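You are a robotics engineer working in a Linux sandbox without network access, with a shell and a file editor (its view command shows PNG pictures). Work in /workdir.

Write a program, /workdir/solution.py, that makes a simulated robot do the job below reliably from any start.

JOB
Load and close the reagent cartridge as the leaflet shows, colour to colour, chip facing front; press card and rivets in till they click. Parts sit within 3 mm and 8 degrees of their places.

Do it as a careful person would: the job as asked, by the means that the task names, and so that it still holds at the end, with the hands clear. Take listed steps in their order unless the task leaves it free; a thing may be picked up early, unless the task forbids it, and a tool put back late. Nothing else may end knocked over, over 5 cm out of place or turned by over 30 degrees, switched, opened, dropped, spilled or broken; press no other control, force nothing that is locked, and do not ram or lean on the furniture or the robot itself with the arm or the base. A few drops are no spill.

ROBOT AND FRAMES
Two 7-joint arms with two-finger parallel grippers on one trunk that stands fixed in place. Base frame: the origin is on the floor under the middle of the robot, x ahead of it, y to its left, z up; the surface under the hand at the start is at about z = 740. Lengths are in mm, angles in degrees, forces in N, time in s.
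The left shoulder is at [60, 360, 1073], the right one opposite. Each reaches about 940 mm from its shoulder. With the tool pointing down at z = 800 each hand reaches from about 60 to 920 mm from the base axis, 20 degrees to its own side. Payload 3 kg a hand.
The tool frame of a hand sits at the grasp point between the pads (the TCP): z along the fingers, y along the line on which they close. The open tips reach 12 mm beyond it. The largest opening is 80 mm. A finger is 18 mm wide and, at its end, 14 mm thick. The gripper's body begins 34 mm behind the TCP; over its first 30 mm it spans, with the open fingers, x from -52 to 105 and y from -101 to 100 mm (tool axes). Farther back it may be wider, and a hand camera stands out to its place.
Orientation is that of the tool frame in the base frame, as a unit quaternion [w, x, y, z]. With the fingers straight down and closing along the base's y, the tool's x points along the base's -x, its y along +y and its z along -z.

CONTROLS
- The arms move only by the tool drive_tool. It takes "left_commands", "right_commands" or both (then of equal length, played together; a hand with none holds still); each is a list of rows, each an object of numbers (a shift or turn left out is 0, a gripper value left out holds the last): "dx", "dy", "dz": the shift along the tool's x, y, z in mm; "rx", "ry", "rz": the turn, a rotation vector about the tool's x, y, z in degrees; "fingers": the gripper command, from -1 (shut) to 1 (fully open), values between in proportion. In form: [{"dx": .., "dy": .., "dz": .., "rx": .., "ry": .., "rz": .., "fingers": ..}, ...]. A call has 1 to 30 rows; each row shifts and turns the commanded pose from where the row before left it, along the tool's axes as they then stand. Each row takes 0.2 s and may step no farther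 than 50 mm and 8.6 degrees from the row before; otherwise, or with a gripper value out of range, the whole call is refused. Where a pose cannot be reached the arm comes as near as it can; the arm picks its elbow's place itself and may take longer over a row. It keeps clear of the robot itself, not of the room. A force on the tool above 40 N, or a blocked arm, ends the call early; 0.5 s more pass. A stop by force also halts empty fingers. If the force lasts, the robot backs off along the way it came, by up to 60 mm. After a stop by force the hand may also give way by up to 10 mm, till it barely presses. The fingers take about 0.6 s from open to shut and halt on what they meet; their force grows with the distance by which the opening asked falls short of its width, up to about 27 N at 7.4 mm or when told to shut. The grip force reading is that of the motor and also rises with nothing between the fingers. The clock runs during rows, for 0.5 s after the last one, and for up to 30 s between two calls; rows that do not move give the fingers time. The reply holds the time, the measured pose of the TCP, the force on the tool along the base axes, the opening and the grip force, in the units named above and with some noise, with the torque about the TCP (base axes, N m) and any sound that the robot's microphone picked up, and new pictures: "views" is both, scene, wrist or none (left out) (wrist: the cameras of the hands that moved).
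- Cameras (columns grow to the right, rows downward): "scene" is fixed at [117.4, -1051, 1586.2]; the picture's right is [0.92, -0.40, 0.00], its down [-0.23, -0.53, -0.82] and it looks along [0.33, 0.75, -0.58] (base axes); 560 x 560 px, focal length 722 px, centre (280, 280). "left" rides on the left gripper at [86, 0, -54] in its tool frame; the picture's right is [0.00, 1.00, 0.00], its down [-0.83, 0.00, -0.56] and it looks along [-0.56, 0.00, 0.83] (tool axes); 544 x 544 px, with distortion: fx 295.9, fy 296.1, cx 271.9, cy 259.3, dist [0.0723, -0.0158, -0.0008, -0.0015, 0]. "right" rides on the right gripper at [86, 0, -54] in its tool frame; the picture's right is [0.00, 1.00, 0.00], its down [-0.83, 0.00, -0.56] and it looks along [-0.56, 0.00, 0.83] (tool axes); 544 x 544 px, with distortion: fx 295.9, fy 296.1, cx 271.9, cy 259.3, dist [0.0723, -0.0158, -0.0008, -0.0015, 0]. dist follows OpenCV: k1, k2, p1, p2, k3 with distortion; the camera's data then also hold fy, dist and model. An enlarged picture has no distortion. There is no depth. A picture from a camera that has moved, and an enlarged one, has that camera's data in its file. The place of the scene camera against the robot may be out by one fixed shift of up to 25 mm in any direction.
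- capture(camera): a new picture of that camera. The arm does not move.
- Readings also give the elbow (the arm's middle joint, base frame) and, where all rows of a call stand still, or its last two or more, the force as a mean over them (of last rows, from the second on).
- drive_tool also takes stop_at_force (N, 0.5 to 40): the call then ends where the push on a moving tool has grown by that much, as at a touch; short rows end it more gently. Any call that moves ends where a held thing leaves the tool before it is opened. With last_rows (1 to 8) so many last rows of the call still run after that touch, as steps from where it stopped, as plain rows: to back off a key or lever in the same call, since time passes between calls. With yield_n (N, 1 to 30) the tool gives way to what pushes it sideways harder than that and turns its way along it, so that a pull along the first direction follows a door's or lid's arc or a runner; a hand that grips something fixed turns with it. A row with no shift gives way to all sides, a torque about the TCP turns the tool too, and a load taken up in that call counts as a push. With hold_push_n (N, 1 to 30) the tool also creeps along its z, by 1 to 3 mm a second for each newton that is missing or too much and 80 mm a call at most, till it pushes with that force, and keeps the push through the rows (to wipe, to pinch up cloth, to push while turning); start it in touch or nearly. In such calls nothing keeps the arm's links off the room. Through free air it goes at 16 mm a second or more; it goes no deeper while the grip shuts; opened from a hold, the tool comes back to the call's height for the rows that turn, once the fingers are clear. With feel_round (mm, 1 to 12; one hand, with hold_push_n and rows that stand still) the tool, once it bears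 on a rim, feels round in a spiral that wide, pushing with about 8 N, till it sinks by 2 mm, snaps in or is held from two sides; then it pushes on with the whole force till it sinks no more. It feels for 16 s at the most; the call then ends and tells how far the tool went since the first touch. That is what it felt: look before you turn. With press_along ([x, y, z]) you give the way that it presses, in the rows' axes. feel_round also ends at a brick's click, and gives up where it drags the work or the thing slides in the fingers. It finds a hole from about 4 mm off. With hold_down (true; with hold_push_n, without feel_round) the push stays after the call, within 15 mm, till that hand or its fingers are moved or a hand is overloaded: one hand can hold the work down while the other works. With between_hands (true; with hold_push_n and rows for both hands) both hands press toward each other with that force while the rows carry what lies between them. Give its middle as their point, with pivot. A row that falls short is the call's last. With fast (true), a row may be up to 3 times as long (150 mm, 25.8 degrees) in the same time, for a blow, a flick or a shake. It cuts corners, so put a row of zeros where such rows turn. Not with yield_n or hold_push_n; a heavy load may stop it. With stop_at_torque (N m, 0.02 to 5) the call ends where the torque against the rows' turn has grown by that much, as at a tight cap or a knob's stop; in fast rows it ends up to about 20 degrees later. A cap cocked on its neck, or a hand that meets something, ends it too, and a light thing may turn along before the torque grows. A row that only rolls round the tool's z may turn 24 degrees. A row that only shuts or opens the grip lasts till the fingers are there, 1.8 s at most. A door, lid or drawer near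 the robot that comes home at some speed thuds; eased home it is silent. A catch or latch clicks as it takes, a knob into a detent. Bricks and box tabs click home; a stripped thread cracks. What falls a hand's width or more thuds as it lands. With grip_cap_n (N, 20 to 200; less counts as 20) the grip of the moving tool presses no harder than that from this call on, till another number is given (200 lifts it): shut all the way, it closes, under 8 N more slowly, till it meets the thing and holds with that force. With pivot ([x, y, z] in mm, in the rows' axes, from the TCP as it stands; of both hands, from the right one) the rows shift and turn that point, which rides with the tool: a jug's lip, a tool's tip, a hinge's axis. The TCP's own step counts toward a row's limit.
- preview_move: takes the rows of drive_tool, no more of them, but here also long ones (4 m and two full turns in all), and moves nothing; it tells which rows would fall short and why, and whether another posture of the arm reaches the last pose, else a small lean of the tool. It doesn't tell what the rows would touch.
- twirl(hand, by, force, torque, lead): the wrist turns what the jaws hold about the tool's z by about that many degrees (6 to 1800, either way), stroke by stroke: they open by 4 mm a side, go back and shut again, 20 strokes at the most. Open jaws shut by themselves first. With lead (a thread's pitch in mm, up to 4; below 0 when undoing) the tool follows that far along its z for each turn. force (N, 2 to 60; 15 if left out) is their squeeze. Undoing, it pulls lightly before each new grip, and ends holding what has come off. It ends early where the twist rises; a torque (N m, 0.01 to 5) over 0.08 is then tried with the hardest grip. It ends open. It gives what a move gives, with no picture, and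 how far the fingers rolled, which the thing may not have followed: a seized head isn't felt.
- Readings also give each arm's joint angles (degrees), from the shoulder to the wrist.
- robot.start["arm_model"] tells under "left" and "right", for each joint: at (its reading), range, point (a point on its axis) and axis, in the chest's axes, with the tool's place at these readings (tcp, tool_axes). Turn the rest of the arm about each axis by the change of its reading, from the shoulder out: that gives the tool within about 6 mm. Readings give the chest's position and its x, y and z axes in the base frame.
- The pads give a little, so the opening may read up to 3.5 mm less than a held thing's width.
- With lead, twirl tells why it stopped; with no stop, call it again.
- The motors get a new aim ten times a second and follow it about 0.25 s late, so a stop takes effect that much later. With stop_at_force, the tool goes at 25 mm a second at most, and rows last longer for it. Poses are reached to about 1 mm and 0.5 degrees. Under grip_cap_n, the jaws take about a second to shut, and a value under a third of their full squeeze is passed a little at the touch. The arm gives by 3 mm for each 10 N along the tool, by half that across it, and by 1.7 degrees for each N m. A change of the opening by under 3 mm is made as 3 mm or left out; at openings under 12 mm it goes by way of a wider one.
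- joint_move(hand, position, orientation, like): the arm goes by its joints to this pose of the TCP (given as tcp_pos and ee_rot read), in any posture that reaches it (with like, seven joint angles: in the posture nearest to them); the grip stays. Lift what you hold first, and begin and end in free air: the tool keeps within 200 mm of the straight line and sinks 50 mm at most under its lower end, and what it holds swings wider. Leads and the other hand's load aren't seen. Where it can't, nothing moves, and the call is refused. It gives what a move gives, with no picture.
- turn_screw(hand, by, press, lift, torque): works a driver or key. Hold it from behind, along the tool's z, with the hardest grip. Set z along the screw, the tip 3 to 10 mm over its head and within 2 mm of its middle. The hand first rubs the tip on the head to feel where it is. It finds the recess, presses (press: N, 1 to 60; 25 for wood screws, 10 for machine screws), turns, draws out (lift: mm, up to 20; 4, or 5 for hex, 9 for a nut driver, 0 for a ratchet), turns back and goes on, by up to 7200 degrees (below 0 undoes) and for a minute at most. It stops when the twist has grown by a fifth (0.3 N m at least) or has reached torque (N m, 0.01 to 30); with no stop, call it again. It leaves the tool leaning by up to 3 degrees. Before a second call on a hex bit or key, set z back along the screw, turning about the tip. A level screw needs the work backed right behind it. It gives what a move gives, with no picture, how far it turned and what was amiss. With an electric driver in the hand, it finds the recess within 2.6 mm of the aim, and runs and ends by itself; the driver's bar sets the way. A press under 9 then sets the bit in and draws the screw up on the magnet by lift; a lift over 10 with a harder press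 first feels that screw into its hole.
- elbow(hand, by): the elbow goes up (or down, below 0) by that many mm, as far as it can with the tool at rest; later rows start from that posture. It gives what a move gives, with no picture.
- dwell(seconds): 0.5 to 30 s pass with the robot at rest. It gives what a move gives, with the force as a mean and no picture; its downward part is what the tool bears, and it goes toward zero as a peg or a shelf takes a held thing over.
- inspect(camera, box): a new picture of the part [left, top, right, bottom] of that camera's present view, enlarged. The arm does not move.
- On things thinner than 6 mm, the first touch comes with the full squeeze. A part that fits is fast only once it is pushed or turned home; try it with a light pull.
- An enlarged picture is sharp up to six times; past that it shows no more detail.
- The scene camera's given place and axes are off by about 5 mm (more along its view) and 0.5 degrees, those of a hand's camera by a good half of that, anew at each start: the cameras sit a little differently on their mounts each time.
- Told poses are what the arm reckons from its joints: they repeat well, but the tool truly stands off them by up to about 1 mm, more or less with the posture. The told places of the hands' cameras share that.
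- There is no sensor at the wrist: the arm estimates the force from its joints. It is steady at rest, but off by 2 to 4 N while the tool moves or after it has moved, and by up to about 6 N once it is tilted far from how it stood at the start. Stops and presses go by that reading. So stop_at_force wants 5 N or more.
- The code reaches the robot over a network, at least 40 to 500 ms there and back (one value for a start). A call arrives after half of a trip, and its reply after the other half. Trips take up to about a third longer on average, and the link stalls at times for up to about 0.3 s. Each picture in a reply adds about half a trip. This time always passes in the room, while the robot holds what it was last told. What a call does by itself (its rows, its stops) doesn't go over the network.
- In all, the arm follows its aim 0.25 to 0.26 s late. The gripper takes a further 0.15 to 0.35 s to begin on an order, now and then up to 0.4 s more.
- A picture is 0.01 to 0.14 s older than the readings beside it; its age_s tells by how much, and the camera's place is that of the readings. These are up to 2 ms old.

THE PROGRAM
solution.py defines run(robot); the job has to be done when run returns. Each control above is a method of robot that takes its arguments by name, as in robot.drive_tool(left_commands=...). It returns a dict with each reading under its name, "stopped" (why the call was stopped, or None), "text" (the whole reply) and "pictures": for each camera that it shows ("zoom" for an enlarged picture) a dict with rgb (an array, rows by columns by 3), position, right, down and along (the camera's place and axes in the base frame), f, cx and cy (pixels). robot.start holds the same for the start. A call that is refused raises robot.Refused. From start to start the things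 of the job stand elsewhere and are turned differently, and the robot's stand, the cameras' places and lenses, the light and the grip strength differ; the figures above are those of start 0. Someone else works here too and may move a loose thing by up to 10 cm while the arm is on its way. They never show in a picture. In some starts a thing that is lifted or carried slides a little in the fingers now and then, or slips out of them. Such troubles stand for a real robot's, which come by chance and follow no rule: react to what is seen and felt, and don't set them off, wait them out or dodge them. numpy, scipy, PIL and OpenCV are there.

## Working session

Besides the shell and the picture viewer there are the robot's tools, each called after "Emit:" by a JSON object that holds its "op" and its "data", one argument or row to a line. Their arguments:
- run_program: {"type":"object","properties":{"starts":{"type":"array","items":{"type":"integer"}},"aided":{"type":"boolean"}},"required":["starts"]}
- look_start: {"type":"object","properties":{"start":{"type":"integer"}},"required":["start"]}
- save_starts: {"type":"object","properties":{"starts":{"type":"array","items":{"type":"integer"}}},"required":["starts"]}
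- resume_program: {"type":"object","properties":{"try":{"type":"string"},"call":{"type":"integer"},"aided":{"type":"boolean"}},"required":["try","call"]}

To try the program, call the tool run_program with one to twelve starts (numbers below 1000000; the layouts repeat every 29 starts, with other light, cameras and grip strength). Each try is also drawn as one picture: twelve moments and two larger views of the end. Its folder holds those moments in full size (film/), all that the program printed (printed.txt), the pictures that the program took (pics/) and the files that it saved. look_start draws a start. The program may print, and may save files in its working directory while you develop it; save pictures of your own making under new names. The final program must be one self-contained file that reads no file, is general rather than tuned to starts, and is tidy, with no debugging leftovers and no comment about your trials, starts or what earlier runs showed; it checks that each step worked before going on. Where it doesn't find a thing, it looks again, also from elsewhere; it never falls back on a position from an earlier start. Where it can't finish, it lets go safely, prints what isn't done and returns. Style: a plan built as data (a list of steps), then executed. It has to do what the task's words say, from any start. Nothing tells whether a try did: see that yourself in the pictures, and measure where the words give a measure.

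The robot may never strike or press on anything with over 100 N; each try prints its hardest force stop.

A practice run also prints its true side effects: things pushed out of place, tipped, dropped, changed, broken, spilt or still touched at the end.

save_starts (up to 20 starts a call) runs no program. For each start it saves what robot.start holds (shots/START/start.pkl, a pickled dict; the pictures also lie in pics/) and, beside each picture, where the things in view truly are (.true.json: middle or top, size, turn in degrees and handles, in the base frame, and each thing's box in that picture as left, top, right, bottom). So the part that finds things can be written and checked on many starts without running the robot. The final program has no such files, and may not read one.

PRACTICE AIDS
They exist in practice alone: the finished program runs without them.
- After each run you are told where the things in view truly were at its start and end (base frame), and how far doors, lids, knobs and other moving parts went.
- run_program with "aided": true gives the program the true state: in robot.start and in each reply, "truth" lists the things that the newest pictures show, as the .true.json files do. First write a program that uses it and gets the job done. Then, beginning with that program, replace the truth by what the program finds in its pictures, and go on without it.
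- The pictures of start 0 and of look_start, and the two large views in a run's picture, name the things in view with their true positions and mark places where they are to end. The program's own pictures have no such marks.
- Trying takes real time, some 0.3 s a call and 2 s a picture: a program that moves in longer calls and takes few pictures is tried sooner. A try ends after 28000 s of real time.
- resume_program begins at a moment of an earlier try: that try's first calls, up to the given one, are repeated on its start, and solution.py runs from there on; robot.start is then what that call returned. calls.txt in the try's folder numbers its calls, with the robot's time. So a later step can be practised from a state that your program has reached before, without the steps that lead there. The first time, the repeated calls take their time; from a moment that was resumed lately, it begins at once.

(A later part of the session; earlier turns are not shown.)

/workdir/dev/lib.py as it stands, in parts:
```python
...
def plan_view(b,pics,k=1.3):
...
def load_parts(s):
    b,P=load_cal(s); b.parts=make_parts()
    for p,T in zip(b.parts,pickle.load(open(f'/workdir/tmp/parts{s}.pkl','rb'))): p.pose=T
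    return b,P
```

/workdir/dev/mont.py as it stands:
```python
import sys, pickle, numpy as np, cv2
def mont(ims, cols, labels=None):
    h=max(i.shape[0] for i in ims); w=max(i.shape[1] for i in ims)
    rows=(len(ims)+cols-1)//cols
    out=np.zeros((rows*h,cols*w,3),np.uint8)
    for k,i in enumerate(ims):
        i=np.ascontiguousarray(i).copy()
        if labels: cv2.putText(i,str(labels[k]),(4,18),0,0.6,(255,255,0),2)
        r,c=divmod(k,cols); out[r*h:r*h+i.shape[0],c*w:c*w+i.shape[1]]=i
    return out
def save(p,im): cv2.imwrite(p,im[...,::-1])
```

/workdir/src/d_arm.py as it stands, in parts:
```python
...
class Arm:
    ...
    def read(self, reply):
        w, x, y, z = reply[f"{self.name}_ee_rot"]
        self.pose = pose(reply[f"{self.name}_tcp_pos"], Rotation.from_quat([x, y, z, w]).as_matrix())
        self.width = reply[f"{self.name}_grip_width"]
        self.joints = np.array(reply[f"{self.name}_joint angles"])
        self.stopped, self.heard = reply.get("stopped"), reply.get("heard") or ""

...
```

```bash
cd /workdir && cat src/e_vision.py src/g_setup.py
```

```text
# ---------------------------------------------------------------- pictures

def camera_pose(data):
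    axes = np.transpose([data["right"], data["down"], data["along"]])
    return pose(data["position"], Rotation.from_matrix(axes).as_matrix())


def sample(image, pixels):
    pixels = pixels.astype("f4")
    return cv2.remap(image, pixels[..., 0], pixels[..., 1], cv2.INTER_LINEAR, borderMode=cv2.BORDER_REPLICATE)


class Picture:
    """A picture without distortion, and where it was taken from."""

    def __init__(self, data, arm=None):
        self.arm, self.told, self.rgb = arm, camera_pose(data), data["rgb"]
        self.f, self.middle = data["f"], np.array([data["cx"], data["cy"]])
        if np.any(data.get("dist", 0)):
            lens = np.array([[self.f, 0, data["cx"]], [0, data["fy"], data["cy"]], [0, 0, 1]])
            self.rgb = cv2.undistort(self.rgb, lens, np.array(data["dist"]))
        self.size = np.array(self.rgb.shape[1::-1])
        self.tool = self.told @ inv(arm.mount) if arm else None
        self.opening = arm.width if arm else None
        self.fingers = fingers(self.tool, arm.width) if arm else []

    @property
    def camera(self):
        return self.told @ self.arm.correction if self.arm else self.told

    @property
    def eye(self):
        return self.camera[:3, 3]

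    def project(self, points):
        """Pixels of points, and how many pixels a millimetre covers there."""
        local = (points - self.eye) @ self.camera[:3, :3]
        scale = self.f / np.maximum(local[..., 2], 1e-3)
        return local[..., :2] * scale[..., None] + self.middle, scale

    def shows(self, points, border=3):
        pixels = self.project(points)[0]
        return ((pixels > border) & (pixels < self.size - 1 - border)).all(-1)

    @cached_property
    def tones(self):
        """The picture with its dark parts spread out."""
        return cv2.GaussianBlur(np.sqrt(self.rgb.astype("f4") + 12) * 16, (0, 0), 0.8)

    @cached_property
    def grain(self):
        """The change of tone from pixel to pixel where there is no edge."""
        tones = self.tones[::3]
        return 0.25 + float(np.median(norm(tones[:, 2:] - tones[:, :-2], axis=2))) / 2

    def find_edges(self, points, normals, reach):
        """How far each edge lies from its point along the normal (mm), and how clear it is (0 to 1).

        The outline is first shifted as a whole, so that a point does not settle on a neighbouring edge.
        """
        if not len(points):
            return np.zeros((2, 0))
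        pixels, scales = self.project(points)
        scale = float(np.median(scales))
        across = normals @ self.camera[:3, :2]
        stretch = norm(across, axis=1) / scales
        across = unit(across)
        stride = max(0.5, scale / 12)
        count = int(np.ceil(max(reach * scale, 2) / stride))
        steps = np.arange(-count - 3, count + 4)
        lines = pixels[:, None] + stride * steps[:, None] * across[:, None]
        along = across[:, None, ::-1] * [1, -1] * max(1, 0.35 * scale)
        before, middle, after = (sample(self.tones, lines + side * along) for side in (-1, 0, 1))
        profile = (before + middle + after) / 3
        slope = norm(profile[:, 4:] - profile[:, :-4], axis=2) / (4 * stride)
        slant = norm(after - before, axis=2)[:, 2:-2] / (2 * max(1, 0.35 * scale))
        peaks = (slope[:, 1:-1] >= slope[:, 2:]) & (slope[:, 1:-1] > slope[:, :-2])
        sharp = np.maximum(slope - 0.7 * slant - np.percentile(slope, 10, axis=1)[:, None] * (count > 8), 0)[:, 1:-1]
        clear = sharp ** 2 / (sharp ** 2 + (1.5 * self.grain) ** 2)
        merit = peaks * clear * (1 + 0.15 * np.log1p(sharp / self.grain))

        rows = np.arange(len(points))
        blurred = cv2.GaussianBlur(merit.astype("f4"), (0, 1), max(1.0, count / 6), borderType=cv2.BORDER_CONSTANT)
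        grid = np.linspace(-count, count, 15)
        shifts = np.array([(x, y) for x in grid for y in grid if x * x + y * y <= count ** 2])
        places = np.rint(across @ shifts.T).astype(int).clip(-count, count)
        votes = blurred[rows[:, None], places + count].sum(0) * (1 - 0.2 * (shifts ** 2).sum(1) / count ** 2)
        window = np.exp(-0.5 * ((steps[3:-3] - places[:, [votes.argmax()]]) / max(2.0, count / 3)) ** 2)
        best = (merit * window).argmax(1)
        left, top, right = (slope[rows, best + side] for side in (0, 1, 2))
        fine = np.clip(0.5 * (left - right) / np.minimum(left - 2 * top + right, -1e-6), -0.5, 0.5)
        return (best - count + fine) * stride * stretch, (peaks * clear)[rows, best]

    def outline(self, shape, matrix, others):
        """The part of a shape's outline that this picture can show."""
        points, normals, owners = shape.outline(matrix, self.eye)
        seen = self.shows(points)
        seen[seen] = ~hidden(points[seen], self.eye, others + self.fingers)
        return points[seen], normals[seen], owners[seen]


def robust_solve(rows, offsets, weights, tolerances, information, pull):
    """Least squares with a prior, in which stray edges count little."""
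    change = np.zeros(rows.shape[1])
    for slack in (6, 3, 1.5, 1, 1):
        misfit = (rows @ change - offsets) / (slack * tolerances)
        weight = weights / (1 + misfit ** 2) ** 2 / (2 * tolerances) ** 2
        change = np.linalg.solve(rows.T @ (weight[:, None] * rows) + information, rows.T @ (weight * offsets) + pull)
    return change


def pose_change(start, end, pivot):
    """The small shift and turn that take the start to the end, about a point that rides with them."""
    turned_by = np.radians(rotation_vector(end[:3, :3] @ start[:3, :3].T))
    return np.r_[moved(end, pivot) - moved(start, pivot), turned_by]


def spread(shifts, turns, axes=np.eye(3)):
    """The information matrix of a pose that is known to so many mm along and degrees about the axes."""
    both = np.kron(np.eye(2), axes)
    return both @ np.diag(np.r_[shifts, np.radians(turns)] ** -2.0) @ both.T


@dataclass
class Fit:
    """A fitted pose; for each picture, the share of the outline that it can show and the share of that found."""
    pose: np.ndarray
    shown: np.ndarray
    found: np.ndarray
    evidence: float      # outline points that were found, less those that were missed

    @property
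    def quality(self):
        return float(self.found @ self.shown / (self.shown.sum() + 0.1))


def fit(shape, guess, pictures, prior, others=(), reaches=(4, 2, 1, 0.6), slack=0.4, pivot=None, anchor=None):
    """Lay a shape on the edges of the pictures. Each picture may be out of place by about slack."""
    pivot = shape.centre if pivot is None else pivot
    anchor = guess if anchor is None else anchor
    current, drifts = guess, np.zeros((len(pictures), 3))
    information = np.eye(6 + drifts.size) / slack ** 2
    information[:6, :6] = prior
    shown, found = np.zeros((2, len(pictures)))
    for reach in reaches:
        centre, pieces = moved(current, pivot), []
        shown[:] = found[:] = 0
        for index, picture in enumerate(pictures):
            points, normals, _ = picture.outline(shape, shift(*drifts[index]) @ current, list(others))
            if len(points) < 6:
                continue
            offsets, clear = picture.find_edges(points, normals, reach)
            rows = np.zeros((len(points), len(information)))
            rows[:, :3] = rows[:, 6 + 3 * index:9 + 3 * index] = normals
            rows[:, 3:6] = np.cross(points - centre, normals)
            tolerance = np.hypot(0.2 + reach / 8, 0.4 / picture.project(centre)[1])
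            pieces.append((rows, offsets, clear, np.full(len(points), tolerance), np.full(len(points), index)))
        if not pieces:
            break
        rows, offsets, clear, tolerances, source = map(np.concatenate, zip(*pieces))
        pull = -information @ np.r_[pose_change(anchor, current, pivot), drifts.ravel()]
        change = robust_solve(rows, offsets, clear, tolerances, information, pull)
        current, drifts = nudged(current, change[:6], centre), drifts + change[6:].reshape(-1, 3)
        agreement = clear * np.exp(-0.5 * ((rows @ change - offsets) / tolerances) ** 2)
        shown = np.bincount(source, minlength=len(pictures)).astype(float)
        found = np.bincount(source, agreement, len(pictures)) / np.maximum(shown, 1)
    whole = [max(len(shape.outline(current, picture.eye)[0]), 1) for picture in pictures]
    return Fit(current, shown / whole, found, float(shown @ (found - 0.4)))


# ---------------------------------------------------------------- finding the cartridge and the leaflet

def chroma(rgb):
    """The colour apart from its brightness: about 1 long where it is vivid."""
    rgb = np.asarray(rgb, "f4")
    mean = rgb.mean(-1, keepdims=True)
    colour = (rgb - mean) / (mean + 30)
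    return colour / np.hypot(norm(colour, axis=-1, keepdims=True), 0.25)


def match_rings(picture):
    """Where the eight colour rings fit the picture best: how well (about 0.7 if they are there), and the pose."""
    cell, middle = 2.0, np.array([54.0, 0.0, WELL_TOP])
    height = TABLE_HEIGHT + MAT_THICKNESS + WELL_TOP
    plane = np.stack(np.meshgrid(np.arange(300, 1100, cell), np.arange(-800, 800, cell), [height]), -1)[:, :, 0]
    colours = chroma(sample(picture.rgb, picture.project(plane)[0])) * picture.shows(plane)[..., None]
    colours -= cv2.blur(colours, (41, 41))
    best = (0.0, None)
    for yaw in range(-135, -44, 3):
        stencil = np.zeros((81, 81, 3), "f4")
        for colour, well in WELLS.items():
            centre = moved(turn("z", yaw), [*well, WELL_TOP] - middle)[:2] / cell + 40
            cv2.circle(stencil, np.rint(centre).astype(int).tolist(), 5, chroma(RING_COLOURS[colour]).tolist(), 3)
        scores = cv2.matchTemplate(colours.astype("f4"), stencil, cv2.TM_CCORR) / (stencil ** 2).sum()
        row, column = np.unravel_index(scores.argmax(), scores.shape)
        if scores[row, column] > best[0]:
            best = scores[row, column], pose(plane[row + 40, column + 40]) @ turn("z", yaw) @ shift(*-middle)
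    return best


def find_cartridge(bench):
    """The cartridge's rough pose, from where the hands stand or else from further places along the table."""
    pictures = [Picture(bench.robot.start["pictures"][arm.name], arm) for arm in bench.arms]
    score, frame = max(map(match_rings, pictures), key=lambda match: match[0])
    for x, y in itertools.product((560, 680), (-200, 150, -500, 450)):
        if score < 0.42:
            score, frame = match_rings(bench.look(np.array([x, y, TABLE_HEIGHT + 60]), 400, distance=380))
    if score < 0.42:
        raise Trouble("the cartridge is nowhere to be seen")
    return frame


def calibrate(arm, shape, frame, views, pads):
    """Fit the way the camera sits on the hand to a picture of the pads and views of a shape near that pose.

    Gives the shape's pose and the share of the edges that agree with it.
    """
    starts = [frame @ shift(u, v) @ turn("z", yaw) for u, v, yaw in itertools.product((-8, 0, 8), (-8, 0, 8), (-1, 1))]
    singles = [max((fit(shape, start, [view], spread([9, 9, 5], [0.4, 0.4, 3]), reaches=(7, 4, 2, 1), slack=0.01)
                    for start in starts), key=lambda single: single.quality).pose for view in views]
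    frame, count = singles[0], 12 + 3 * len(views)
    total = np.r_[np.zeros(12), np.ravel([single[:3, 3] - frame[:3, 3] for single in singles])]
    total[2] = frame[2, 3] - TABLE_HEIGHT - MAT_THICKNESS
    frame = pose(frame[:3, 3]) @ turn("z", heading(frame[:3, 0]))
    information = np.eye(count) / 0.4 ** 2
    information[:6, :6], information[6:12, 6:12] = spread([30, 30, 1], [0.1, 0.1, 5]), spread([4] * 3, [0.4] * 3)
    for reach in (3, 2.5, 2, 1.5, 1, 0.6):
        pieces = []
        for index, picture in enumerate(views + [pads] * (reach <= 2)):
            if picture is not pads:
                drift = slice(12 + 3 * index, 15 + 3 * index)
                points, normals, _ = picture.outline(shape, shift(*total[drift]) @ frame, [])
                rows = np.zeros((len(points), count))
                rows[:, :3] = rows[:, drift] = normals
                rows[:, 3:6] = np.cross(points - frame[:3, 3], normals)
            else:
                sides = [PAD.outline(picture.tool @ matrix, picture.eye) for matrix in finger_poses(picture.opening)]
                points, normals, _ = map(np.concatenate, zip(*sides))
                rows = np.zeros((len(points), count))
            axes = picture.camera[:3, :3]
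            rows[:, 6:12] = -np.c_[normals @ axes, np.cross(points - picture.eye, normals) @ axes]
            pieces.append((rows, *picture.find_edges(points, normals, reach)))
        rows, offsets, clear = map(np.concatenate, zip(*pieces))
        tolerance = 0.15 + reach / 8
        change = robust_solve(rows, offsets, clear, tolerance, information, -information @ total)
        frame, total = nudged(frame, change[:6], frame[:3, 3]), total + change
        arm.correction = arm.correction @ nudged(np.eye(4), change[6:12], np.zeros(3))
    return frame, float(np.mean(clear * np.exp(-0.5 * ((rows @ change - offsets) / tolerance) ** 2)))


def find_leaflet(bench, pictures):
    """The leaflet's pose: where its lower rim is brightest against what lies around it. None if it is not seen."""
    rim = np.array([(x, 0, 0, -1) for x in range(-200, 201, 20)]
                   + [(211.5 * side, z, side, 0) for side in (-1, 1) for z in range(20, 160, 15)], float)
    sides = [moved(turn("x", -30), np.insert(rim[:, :2] + step * rim[:, 2:], 1, 0, axis=1)) for step in (-9, 9)]
    places = itertools.product(range(-250, 251, 12), range(88, 260, 7), range(-24, 25, 3))
    poses = np.array([bench.frame @ shift(u, v, -MAT_THICKNESS) @ turn("z", yaw) for u, v, yaw in places])
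    inside, outside = (carried(poses, points) for points in sides)
    contrast, views = np.zeros((2, *inside.shape[:2]))
    for picture in pictures:
        if picture.shows(inside[::50]).any():
            grey = cv2.blur(picture.tones.mean(2), (5, 5))
            light, dark = (sample(grey, picture.project(points)[0]) for points in (inside, outside))
            seen = picture.shows(inside) & picture.shows(outside)
            contrast += seen * np.clip((light - dark) / 70, -0.3, 1)
            views += seen
    scores = (contrast / (views + 0.5)).mean(1)
    if scores.max() > 0.2:
        prior = spread([15, 15, 0.5], [0.1, 0.1, 3])
        return fit(LEAFLET, poses[scores.argmax()], pictures, prior, reaches=(12, 6, 3), slack=1, pivot=np.zeros(3)).pose
    return None
```

```bash
cd /workdir && cat src/h_search.py dev/lib.py dev/det.py tests/collect.py dev/build.py
```

```text
# ---------------------------------------------------------------- finding the parts

def doubled_slopes(tones):
    """The slopes of a colour picture as complex numbers, squared so that rising and falling edges are alike."""
    across, down = (cv2.Sobel(tones, cv2.CV_32F, *order, scale=1 / 8) for order in ((1, 0), (0, 1)))
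    return ((across + 1j * down) ** 2).sum(2)


@cache
def sketch(shape, *sight):
    """A sparse outline of the shape as it looks from about that direction."""
    return shape.outline(np.eye(4), shape.centre + 260 * unit(np.array(sight)), 1.8 * shape.spacing)[:2]


class EdgeMap:
    """A picture laid flat on the bench, in cells of a millimetre: how clear an edge is in each of eight directions."""

    def __init__(self, picture, height):
        self.picture = picture
        rays = np.c_[(np.array([[0, 0], [0, 1], [1, 0], [1, 1]]) * picture.size - picture.middle) / picture.f, np.ones(4)]
        rays = rays @ picture.camera[:3, :3].T
        rays[:, 2] = np.minimum(rays[:, 2], -0.55 * norm(rays, axis=1))
        level = turn("z", heading(picture.camera[:3, 0]))
        corners = moved(inv(level), picture.eye + rays * (height - picture.eye[2]) / rays[:, 2:])
        self.plane, self.size = level @ pose(corners.min(0)), np.ptp(corners, axis=0)[:2].astype(int)
        self.eye = moved(inv(self.plane), picture.eye)
        x, y = (np.arange(2 * side) / 2 - 0.25 for side in self.size)
        points = moved(self.plane, np.stack(np.meshgrid(x, y, [0.0]), -1)[:, :, 0])
        tones = sample(picture.tones, picture.project(points)[0])
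        fine, soft = (doubled_slopes(cv2.GaussianBlur(tones, (0, 0), blur)) for blur in (0.6, 2.5))
        sharp = np.maximum(abs(fine) ** 0.5 - abs(soft) ** 0.5, 0)
        strength = sharp ** 2 / (sharp ** 2 + (0.6 + picture.grain) ** 2)
        self.shown = picture.shows(points)[::2, ::2]
        layers = []
        for direction in np.arange(8) * np.pi / 4:
            layer = (strength * ((1 + np.cos(np.angle(fine) - direction)) / 2) ** 6).astype("f4")
            layer = cv2.blur(cv2.dilate(layer, np.ones((5, 5))), (3, 3))[::2, ::2]
            layers.append(np.pad(np.where(self.shown, layer, 0.25), 1, constant_values=0.25))
        self.layers = (255 * np.array(layers)).astype("u1")

    def scores(self, layers, shape, attitude, xs, ys):
        """How well the shape's outline meets edges with the shape at each place of a small grid."""
        middle = np.array([xs.mean(), ys.mean(), 0])
        eye = self.eye
        sight = np.rint(7 * unit(eye - middle - moved(attitude, shape.centre)) @ attitude[:3, :3])
        points, normals = sketch(shape, *sight.tolist())
        points, normals = moved(attitude, points) + middle, normals @ attitude[:3, :3].T
        stretch = (eye[2] / (eye[2] - points[:, 2]))[:, None]
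        columns, rows = (
            np.rint(eye[axis] + (points[:, [axis]] + places - middle[axis] - eye[axis]) * stretch + 1).astype("i4")
            .clip(0, self.size[axis] + 1) for axis, places in enumerate((xs, ys)))
        layer = np.rint(heading(normals.T) / 22.5).astype("i4") % 8
        rows = (layer[:, None] * layers.shape[1] + rows) * layers.shape[2]
        return layers.ravel().take(rows[:, :, None] + columns[:, None]).sum(0, dtype="i4") / (255 * len(points))

    def search(self, shape, attitudes, step):
        """The places where the shape shows well in one of the attitudes: (score, pose) for each."""
        layers = np.array([cv2.dilate(layer, np.ones((step - 1, step - 1))) for layer in self.layers])
        xs, ys = (np.arange(0, side, step) for side in self.size)
        scores = np.zeros((len(attitudes), len(ys), len(xs)), "f4")
        for top, left in itertools.product(range(0, len(ys), 40), range(0, len(xs), 40)):
            rows, columns = slice(top, top + 40), slice(left, left + 40)
            if self.shown[::step, ::step][rows, columns].any():
                scores[:, rows, columns] = [self.scores(layers, shape, attitude, xs[columns], ys[rows])
                                            for attitude in attitudes]
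        best, which = scores.max(0), scores.argmax(0)
        peaks = np.argwhere((best >= cv2.dilate(best, np.ones((7, 7)))) & (best > 0.36))
        return [(float(best[row, column]), self.plane @ shift(xs[column], ys[row]) @ attitudes[which[row, column]])
                for row, column in peaks]


def resting(shape, attitude):
    """The pose of the shape in that attitude, on the plane z = 0 and with its middle over the origin."""
    middle = moved(attitude, shape.centre)
    return shift(-middle[0], -middle[1], -moved(attitude, shape.corners)[:, 2].min()) @ attitude


def headings(kind, attitude):
    """The part at rest in that attitude, turned in steps through all headings that look different."""
    span = kind.symmetry if abs(attitude[2, 2]) > 0.9 else 360
    count = max(1, round(span * kind.shape.radius / (110 * kind.step)))
    return [turn("z", span * index / count) @ resting(kind.shape, attitude) for index in range(count)]


def paints(shape, matrix, pictures, others):
    """For each painted solid, its colour just inside its outline; None where no picture shows it."""
    seen = [[] for _ in shape.solids]
    for picture in pictures:
        points, normals, owners = picture.outline(shape, matrix, others)
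        for index, colours in enumerate(seen):
            inner = (points - 1.8 * normals)[owners == index]
            if len(inner) > 3:
                colours.append(np.median(sample(picture.rgb, picture.project(inner)[0][None])[0], axis=0))
    return [np.median(colours, axis=0) if colours else None for colours in seen]


def painted_right(shape, colours):
    tests = {"light": lambda colour: colour.mean() > 55 and norm(chroma(colour)) < 0.65,
             "dark": lambda colour: colour.mean() < 85 and np.ptp(colour) < 20,
             "vivid": lambda colour: norm(chroma(colour)) > 0.6}
    return all(tests[solid.paint](colour) for solid, colour in zip(shape.solids, colours)
               if solid.paint in tests and colour is not None)


def colour_gap(a, b):
    """How unlike two colours are, in units of what light and camera do to one."""
    a, b = (np.log(np.add(colour, 15)) for colour in (a, b))
    return norm([(a[0] - a[1] - b[0] + b[1]) / 0.1, (a[2] - a[1] - b[2] + b[1]) / 0.2, (a.max() - b.max()) / 0.25])


def overlap(shape, matrix, solids):
    """The share of the shape that lies well inside any of the solids."""
    points = moved(matrix, shape.centre + 0.7 * (shape.skin[::3] - shape.centre))
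    inside = np.zeros(len(points), bool)
    for solid in solids:
        if norm(solid.centre - points[0]) < solid.radius + 2 * shape.radius:
            normals, offsets = solid.faces
            inside |= (points @ normals.T - offsets).max(1) < 0
    return inside.mean()


def examine(kind, guess, pictures, others, least=0.0):
    """Fit a part near the guess in those pictures that show it; of its look-alike attitudes, the best comes first."""
    shape = kind.shape
    pictures = [picture for picture in pictures if picture.shows(moved(guess, shape.centre), -shape.radius)]
    first = fit(shape, guess, pictures, spread([5, 5, 4], [4, 4, 8]), others, (3 + kind.step, 3, 1.5, 0.8), slack=0.6)
    if first.quality < least:
        return [first]
    middle = pose(shape.centre)
    fits = [fit(shape, first.pose @ middle @ change @ inv(middle), pictures, spread([3] * 3, [4] * 3), others,
                (3, 1.5, 0.8), slack=0.6) for change in kind.lookalikes]
    return sorted(fits, key=lambda result: -result.evidence)


def guesses(bench, kind, rest, maps):
    """Poses near which the edge maps show a part in that attitude, on something that can bear it; the best first."""
    shape, furniture = kind.shape, bench.furniture()
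    attitudes, found = headings(kind, rest), []
    for edges in maps:
        eye, level = edges.picture.eye, edges.plane[2, 3]
        for score, guess in sorted(edges.search(shape, attitudes, kind.step), key=lambda peak: -peak[0])[:20]:
            middle = moved(guess, shape.centre)
            step = bench.floor(middle, furniture) - level
            if abs(step) < 10 and painted_right(shape, paints(shape, guess, [edges.picture], [])):
                found.append((score, pose((eye - middle) * step / (eye[2] - middle[2])) @ guess))
    return [guess for _, guess in sorted(found, key=lambda peak: -peak[0])]


def find_kind(bench, kind, count, pictures, maps):
    """Up to that many parts of a kind that are not accounted for yet: for each, its fits and its colours."""
    shape, known, sightings = kind.shape, bench.obstacles(), []
    for rest in [None, *kind.rests]:
        if sum(fits[0].quality > 0.6 for fits, _ in sightings) >= count:
            break
        tried = []
        for guess in [bench.frame @ hole for hole in kind.holders] if rest is None else guesses(bench, kind, rest, maps):
            others = known + [solid for fits, _ in sightings if fits[0].quality > 0.6 for solid in shape.at(fits[0].pose)]
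            if len(tried) >= 10 + 5 * count:
                break
            if rest is not None and overlap(shape, guess, others) > 0.3:
                continue
            if any(np.all(np.less(gap(guess, other), (4, 20))) for other in tried):
                continue
            tried.append(guess)
            fits = examine(kind, guess, pictures, others, least=0.35)
            best = fits[0]
            if best.quality > 0.5 and best.shown.sum() > 0.9 and (best.shown > 0.2).sum() > 1:
                colours = paints(shape, best.pose, pictures, others)
                if painted_right(shape, colours):
                    sightings.append((fits, colours))
    chosen = []
    for fits, colours in sorted(sightings, key=lambda sighting: -sighting[0][0].quality):
        if overlap(shape, fits[0].pose, [solid for other, _ in chosen for solid in shape.at(other[0].pose)]) < 0.2:
            chosen.append((fits, colours))
    return chosen


def find_parts(bench, pictures, levels=(-4,)):
    """Search the pictures for the parts whose place is not known; levels are the heights on which they may lie."""
    maps = [EdgeMap(picture, bench.frame[2, 3] + level) for picture in pictures for level in levels]
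    for kind in KINDS:
        missing = [part for part in bench.parts if part.kind is kind and part.pose is None]
        sightings = find_kind(bench, kind, len(missing), pictures, maps) if missing else []
        costs = np.zeros((len(missing), len(sightings)))
        for (row, part), (column, (fits, colours)) in itertools.product(enumerate(missing), enumerate(sightings)):
            costs[row, column] = -30 * fits[0].quality
            if part.colour:
                costs[row, column] += 9 if colours[1] is None else min(colour_gap(colours[1], part.colour), 9) ** 2 / 4
        for row, column in zip(*linear_sum_assignment(costs)):
            part, (fits, colours) = missing[row], sightings[column]
            if not part.colour or colours[1] is not None and colour_gap(colours[1], part.colour) < 7:
                part.pose, part.fits = fits[0].pose, fits
        DEBUG[kind] = sightings


DEBUG = {}
"exec the src files into this namespace, with offline helpers"
import sys,glob,pickle,time,os,json
sys.path.insert(0,'/workdir/dev')
from mont import mont,save
for _f in sorted(glob.glob('/workdir/src/*.py')): exec(compile(open(_f).read(),_f,'exec'))
np.set_printoptions(precision=2,suppress=True,linewidth=170)
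class FakeRobot:
    class Refused(Exception): pass
    def __init__(s,start): s.start=start
def start_of(n): return FakeRobot(pickle.load(open(f'/workdir/shots/{n}/start.pkl','rb')))
def show(pic,items=(),k=1,gamma=.7,flip=True):
    im=(255*(pic.rgb/255.)**gamma).astype('u1')
    if k!=1: im=cv2.resize(im,None,fx=k,fy=k,interpolation=cv2.INTER_CUBIC)
    for it in items:
        pts,col=it if isinstance(it,tuple) else (it,(255,0,0))
        for q in (pic.project(pts)[0]+.5)*k-.5:
            if abs(q).max()<1e4: cv2.circle(im,(int(round(q[0]*16)),int(round(q[1]*16))),16,col,-1,cv2.LINE_AA,4)
    return np.ascontiguousarray(im[::-1,::-1]) if flip else im
def load_log(s):
    "bench + pictures of the newest collect run of that start"
    f=sorted(glob.glob(f'/workdir/runs/*_start{s}/log.pkl'))[-1]; D=pickle.load(open(f,'rb'))
    b=Bench(FakeRobot(D['start']),[]); b.frame=D['frame']; P={}
    for e in D['log']:
        a=[a for a in b.arms if a.name==e['arm']][0]; a.width=e['width']
        p=Picture(e['data'],a); p.truth=e['truth']; P.setdefault(e['tag'],[]).append(p)
    return b,P
def load_cal(s):
    b,P=load_log(s); b.frame,b.leaflet,C=pickle.load(open(f'/workdir/tmp/cal{s}.pkl','rb'))
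    for a,c in zip(b.arms,C): a.correction=c
    return b,P
def truths(b,P):
    T={}
    for k in P:
        for p in P[k]:
            tr=p.truth
            if isinstance(tr,dict): tr=tr.get('things',tr)
            for t in tr or []:
                if 'centre' in t and 'shirt' not in t['name']: T[(t['name'],tuple(np.round(np.array(t['centre'])/3)))]=t
    return list(T.values())
def crops(pics,c,r=45,items=(),n=6,size=300,others=()):
    out=[]
    for p in pics:
        if not p.shows(np.array(c,float),10): continue
        q,sc=p.project(np.array(c,float)); k=size/(2*r*sc); M=np.array([[k,0,size/2-k*q[0]],[0,k,size/2-k*q[1]]])
        im=cv2.warpAffine((255*(p.rgb/255.)**.65).astype('u1'),M,(size,size),flags=cv2.INTER_CUBIC)
        for sh,T in items:
            for x in p.project(p.outline(sh,T,list(others))[0])[0]@M[:,:2].T+M[:,2]: cv2.circle(im,(int(x[0]*16),int(x[1]*16)),13,(255,0,0),-1,cv2.LINE_AA,4)
        out.append(im[::-1,::-1])
    return (out+[np.zeros((size,size,3),'u1')]*n)[:n]
def plan_view(b,pics,k=1.3):
    "ortho mosaic of the bench with the believed parts"
    us,vs=np.arange(-520,520,1/k),np.arange(170,-300,-1/k); pts=moved(b.frame,np.stack(np.meshgrid(us,vs,[0.]),-1)[:,:,0]); im=np.zeros(pts.shape,'u1'); best=np.full(pts.shape[:2],1e9)
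    for p in pics:
        d=norm(pts-p.eye,axis=2)+1e9*~p.shows(pts); m=d<best; best[m]=d[m]; im[m]=sample((255*(p.rgb/255.)**.65).astype('u1'),p.project(pts)[0])[m]
    for p in b.parts:
        if p.pose is None: continue
        for s in p.shape.at(p.pose):
            q=(b.local(s.corners)[:,:2]*[1,-1]+[520,170])*k; cv2.polylines(im,[cv2.convexHull(q.astype('i4'))],True,(255,0,0),1)
    return im
def load_parts(s):
    b,P=load_cal(s); b.parts=make_parts()
    for p,T in zip(b.parts,pickle.load(open(f'/workdir/tmp/parts{s}.pkl','rb'))): p.pose=T
    return b,P
exec(open('/workdir/dev/lib.py').read())
from multiprocessing import Pool
cv2.setNumThreads(1)
def job(s):
    b,P=load_cal(s); b.parts=make_parts(); T=truths(b,P); t=time.time(); pics=P['survey']
    find_parts(b,pics); t=time.time()-t; msg=[]
    for p in b.parts:
        if p.pose is None: msg.append('MISSING '+p.name); continue
        c=moved(p.pose,p.shape.centre); w=p.name.split()
        tr=[x for x in T if w[-1] in x['name'] and (not p.colour or x['name'].startswith(w[0]))]
        x=min(tr,key=lambda x:norm(c-x['centre'])); e=norm(c-x['centre']); tilt=angle(p.pose[:3,2],UP)
        if p.kind is RIVETS and e>3: msg.append('riv? %s t%d q%.2f'%(b.local(c).round(),tilt,p.fits[0].quality))
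        elif e>3 or abs(tilt-x['tilt'])>4: msg.append('BAD %s e%.1f tilt %d/%d q%.2f'%(p.name,e,tilt,x['tilt'],p.fits[0].quality))
        if len(p.fits)>1 and p.fits[0].evidence-p.fits[1].evidence<12: msg.append('amb %s %.0f %.0f'%(p.name,p.fits[0].evidence,p.fits[1].evidence))
    for k,S in DEBUG.items():
        n=sum(p.kind is k for p in b.parts)
        if len(S)>n: msg.append('extra %s %.2f|'%(KINDS.index(k),S[n-1][0][0].quality)+str([(round(f[0].quality,2),b.local(moved(f[0].pose,k.shape.centre)).round().tolist()) for f,_ in S[n:n+2]]))
    pickle.dump([p.pose for p in b.parts],open(f'/workdir/tmp/parts{s}.pkl','wb'))
    return '%d (%ds) '%(s,t)+'; '.join(msg)
S=list(map(int,sys.argv[1:])) or [0,1,2,4,5,8,11,14,16,18,20,23,28]
with Pool(2) as pool:
    for r in pool.imap(job,S): print(r,flush=True)
import pickle,time
def run(robot):
    b=Bench(robot,[]); LOG=[]
    insp=robot.inspect
    class R:
        def __getattr__(s,k): return getattr(robot,k)
        def inspect(s,**kw):
            r=insp(**kw); a=[a for a in b.arms if a.name==kw['camera']][0]
            LOG.append(dict(tag=TAG[0],data=r['pictures']['zoom'],arm=a.name,width=a.width,pose=a.pose,joints=a.joints,truth=r.get('truth'))); return r
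    TAG=['']
    for a in b.arms: a.robot=R()
    b.frame=F0=find_cartridge(b); b.leaflet=b.frame@shift(0,90,-8)
    try:
        for a in sorted(b.arms,key=lambda a:-abs(a.pose[1,3]-b.frame[1,3])):
            TAG[0]='pad'; a.set_opening(50); a.drive(None,None); a.picture(a.pose[:3,3],48); a.set_opening(80)
            TAG[0]='cal'
            for roll in (-80,0,80):
                try: b.look(b.point(0,0,40),140,roll,arm=a)
                except Trouble as e: print(a.name,roll,e)
        TAG[0]='survey'
        spots=[(u,-165) for u in (-420,-260,-100,60,220,380)]+[(u,20) for u in (380,220,60,-100,-260,-420)]
        for i,(u,v) in enumerate(spots):
            for roll in ((-55,55) if i%2 else (55,-55)):
                try: b.look(b.point(u,v,15),125,roll,distance=270)
                except Trouble as e: print(u,v,roll,e)
    finally:
        pickle.dump(dict(start=robot.start,frame=F0,log=LOG),open('log.pkl','wb'))
"build.py [tail.py]: concatenate src (and a dev tail) into solution.py"
import sys,glob
src=''.join(open(f).read() for f in sorted(glob.glob('/workdir/src/*.py')))
for t in sys.argv[1:]: src+='\n\n'+open(t).read()
open('/workdir/solution.py','w').write(src); compile(src,'s','exec'); print(len(src.splitlines()),'lines')
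```

View /workdir/start0/pics/000_scene.png

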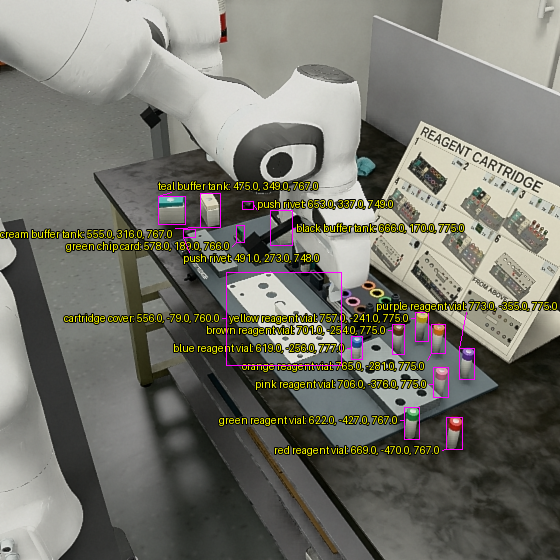

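```bash
cd /workdir; cat tests/t3.py; ls runs | tail -20
```

```text
def W(a): return moved(inv(FR),a.pose[:3,3])[2]
def J(a): print('    J',a.r[a.name+'_joint angles'],a.r[a.name+'_elbow'])
def ori(p,h,t): return shift(*p)@turn('z',h)@turn('y',t)@FINGERS_DOWN
def run(robot):
    a=Arm(robot,'left')
    A=20
    P=ori([475,349,790],-110,0)
    a.drive(ori([480,250,900],-50,0),raised(P,80),opening=72); J(a)
    a.drive(P,step=15,stop_at_force=10,tag='down')
    a.drive(rest=1,opening=0,tag='shut')
    a.drive(raised(P,90),at(-94,14,130),at(-94,14,89),tag='near')
    a.drive(at(-94,14,50),step=5,stop_at_force=8,tag='in')
    a.drive(rest=1,opening=66); a.drive(raised(a.aim,80),ori([500,250,880],0,0)); J(a)
    foot=np.array([np.cos(np.radians(11)),np.sin(np.radians(11)),0])
    R=pose(np.array([491,273,748.5])+12.5*foot)@turn('z',11)@turn('y',-90)   # z from tip to head
    hc=moved(R,[0,0,19])
    P=ori(hc-5*foot+[0,0,6.5],11,-A)
    G=inv(R)@P; print(np.round(inv(G),2))
    a.drive(raised(P,80),opening=23,tag='hover'); J(a); a.zoom('hover',hc,50)
    a.drive(P,step=15,stop_at_force=10,tag='down'); a.zoom('down',hc,70)
    a.drive(rest=1,opening=0,tag='shut')
    a.drive(raised(P,130),step=20,tag='lift'); a.zoom('held',moved(a.pose,[0,0,8]),60)
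    for name,(u,v),h in (('a',(-121,-40),95),('b',(-121,40),110)):
        S=FR@shift(u,v,51)@turn('z',h+84.68+180)@turn('z',180)
        T=S@G; print('tool z',T[:3,2].round(2),'x',T[:3,0].round(2))
        top=T[:3,3]+[0,0,70]
        a.drive(ori(top,h,0),ori(top,h,35),raised(T,70),tag='tilted'); J(a)
        a.drive(raised(T,18),step=15,tag='near'); a.zoom('near'+name,moved(FR,[u,v,64]),70)
        for du,dv in ([(0,0),(1.2,0),(0,1.2),(-2.2,0),(0,-2.2)] if name=='a' else [(0,0)]):
            o=shift(*(FR[:3,:3]@[du,dv,0]))
            a.drive(raised(a.aim,moved(inv(FR),T[:3,3])[2]+18-W(a)),step=20)
            a.drive(o@raised(T,17))
            a.drive(o@raised(T,7),step=2,stop_at_force=7,tag=f'off {du} {dv} goal {moved(inv(FR),T[:3,3])[2]+7:.1f}')
            if a.r['stopped']:
                a.drive(rest=2,hold_push_n=8,feel_round=4,press_along=list(a.aim[:3,:3].T@-UP),tag='   feel')
        if name=='a':
            a.drive(raised(a.aim,70),tag='up'); a.zoom('held2',moved(a.pose,[0,0,8]),60)
    a.drive(raised(T,2),step=2,stop_at_force=7,tag='in'); a.zoom('in',moved(a.pose,[0,0,8]),60)
    a.drive(rest=1,opening=30,tag='open'); a.zoom('open',moved(a.pose,[0,0,8]),60)
    a.drive(raised(a.aim,80),tag='up')
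    a.drive(at(-121,40,130,90),opening=0,tag='over'); J(a); a.zoom('over',moved(FR,[-121,40,70]),50)
    a.drive(at(-121,40,100,90),tag='near')
    a.drive(at(-121,40,84,90),step=2,stop_at_force=7,tag='touch')
    a.drive(rest=6,hold_push_n=15,tag='push15')
    a.drive(rest=6,hold_push_n=28,tag='push28')
    a.drive(raised(a.aim,50),step=50,tag='up'); a.zoom('after',moved(FR,[-121,40,70]),50)
005_start0
006_start0
007_start0
008_start0
009_start0
010_start0
011_start0
012_start0
013_start1
013_start11
013_start14
013_start16
013_start18
013_start2
013_start20
013_start23
013_start28
013_start4
013_start5
013_start8
```

```bash
cd /workdir && cat > /tmp/pv.py <<'E'
exec(open('/workdir/dev/lib.py').read())
ims=[]
for s in (4,14,16,28):
    b,P=load_parts(s); ims.append(plan_view(b,P['survey'],k=0.95))
cv2.imwrite('/workdir/tmp/pv.png',np.vstack([np.hstack(ims[:2]),np.hstack(ims[2:])])[...,::-1])
E
python3 /tmp/pv.py
```

```text
(no output)
```

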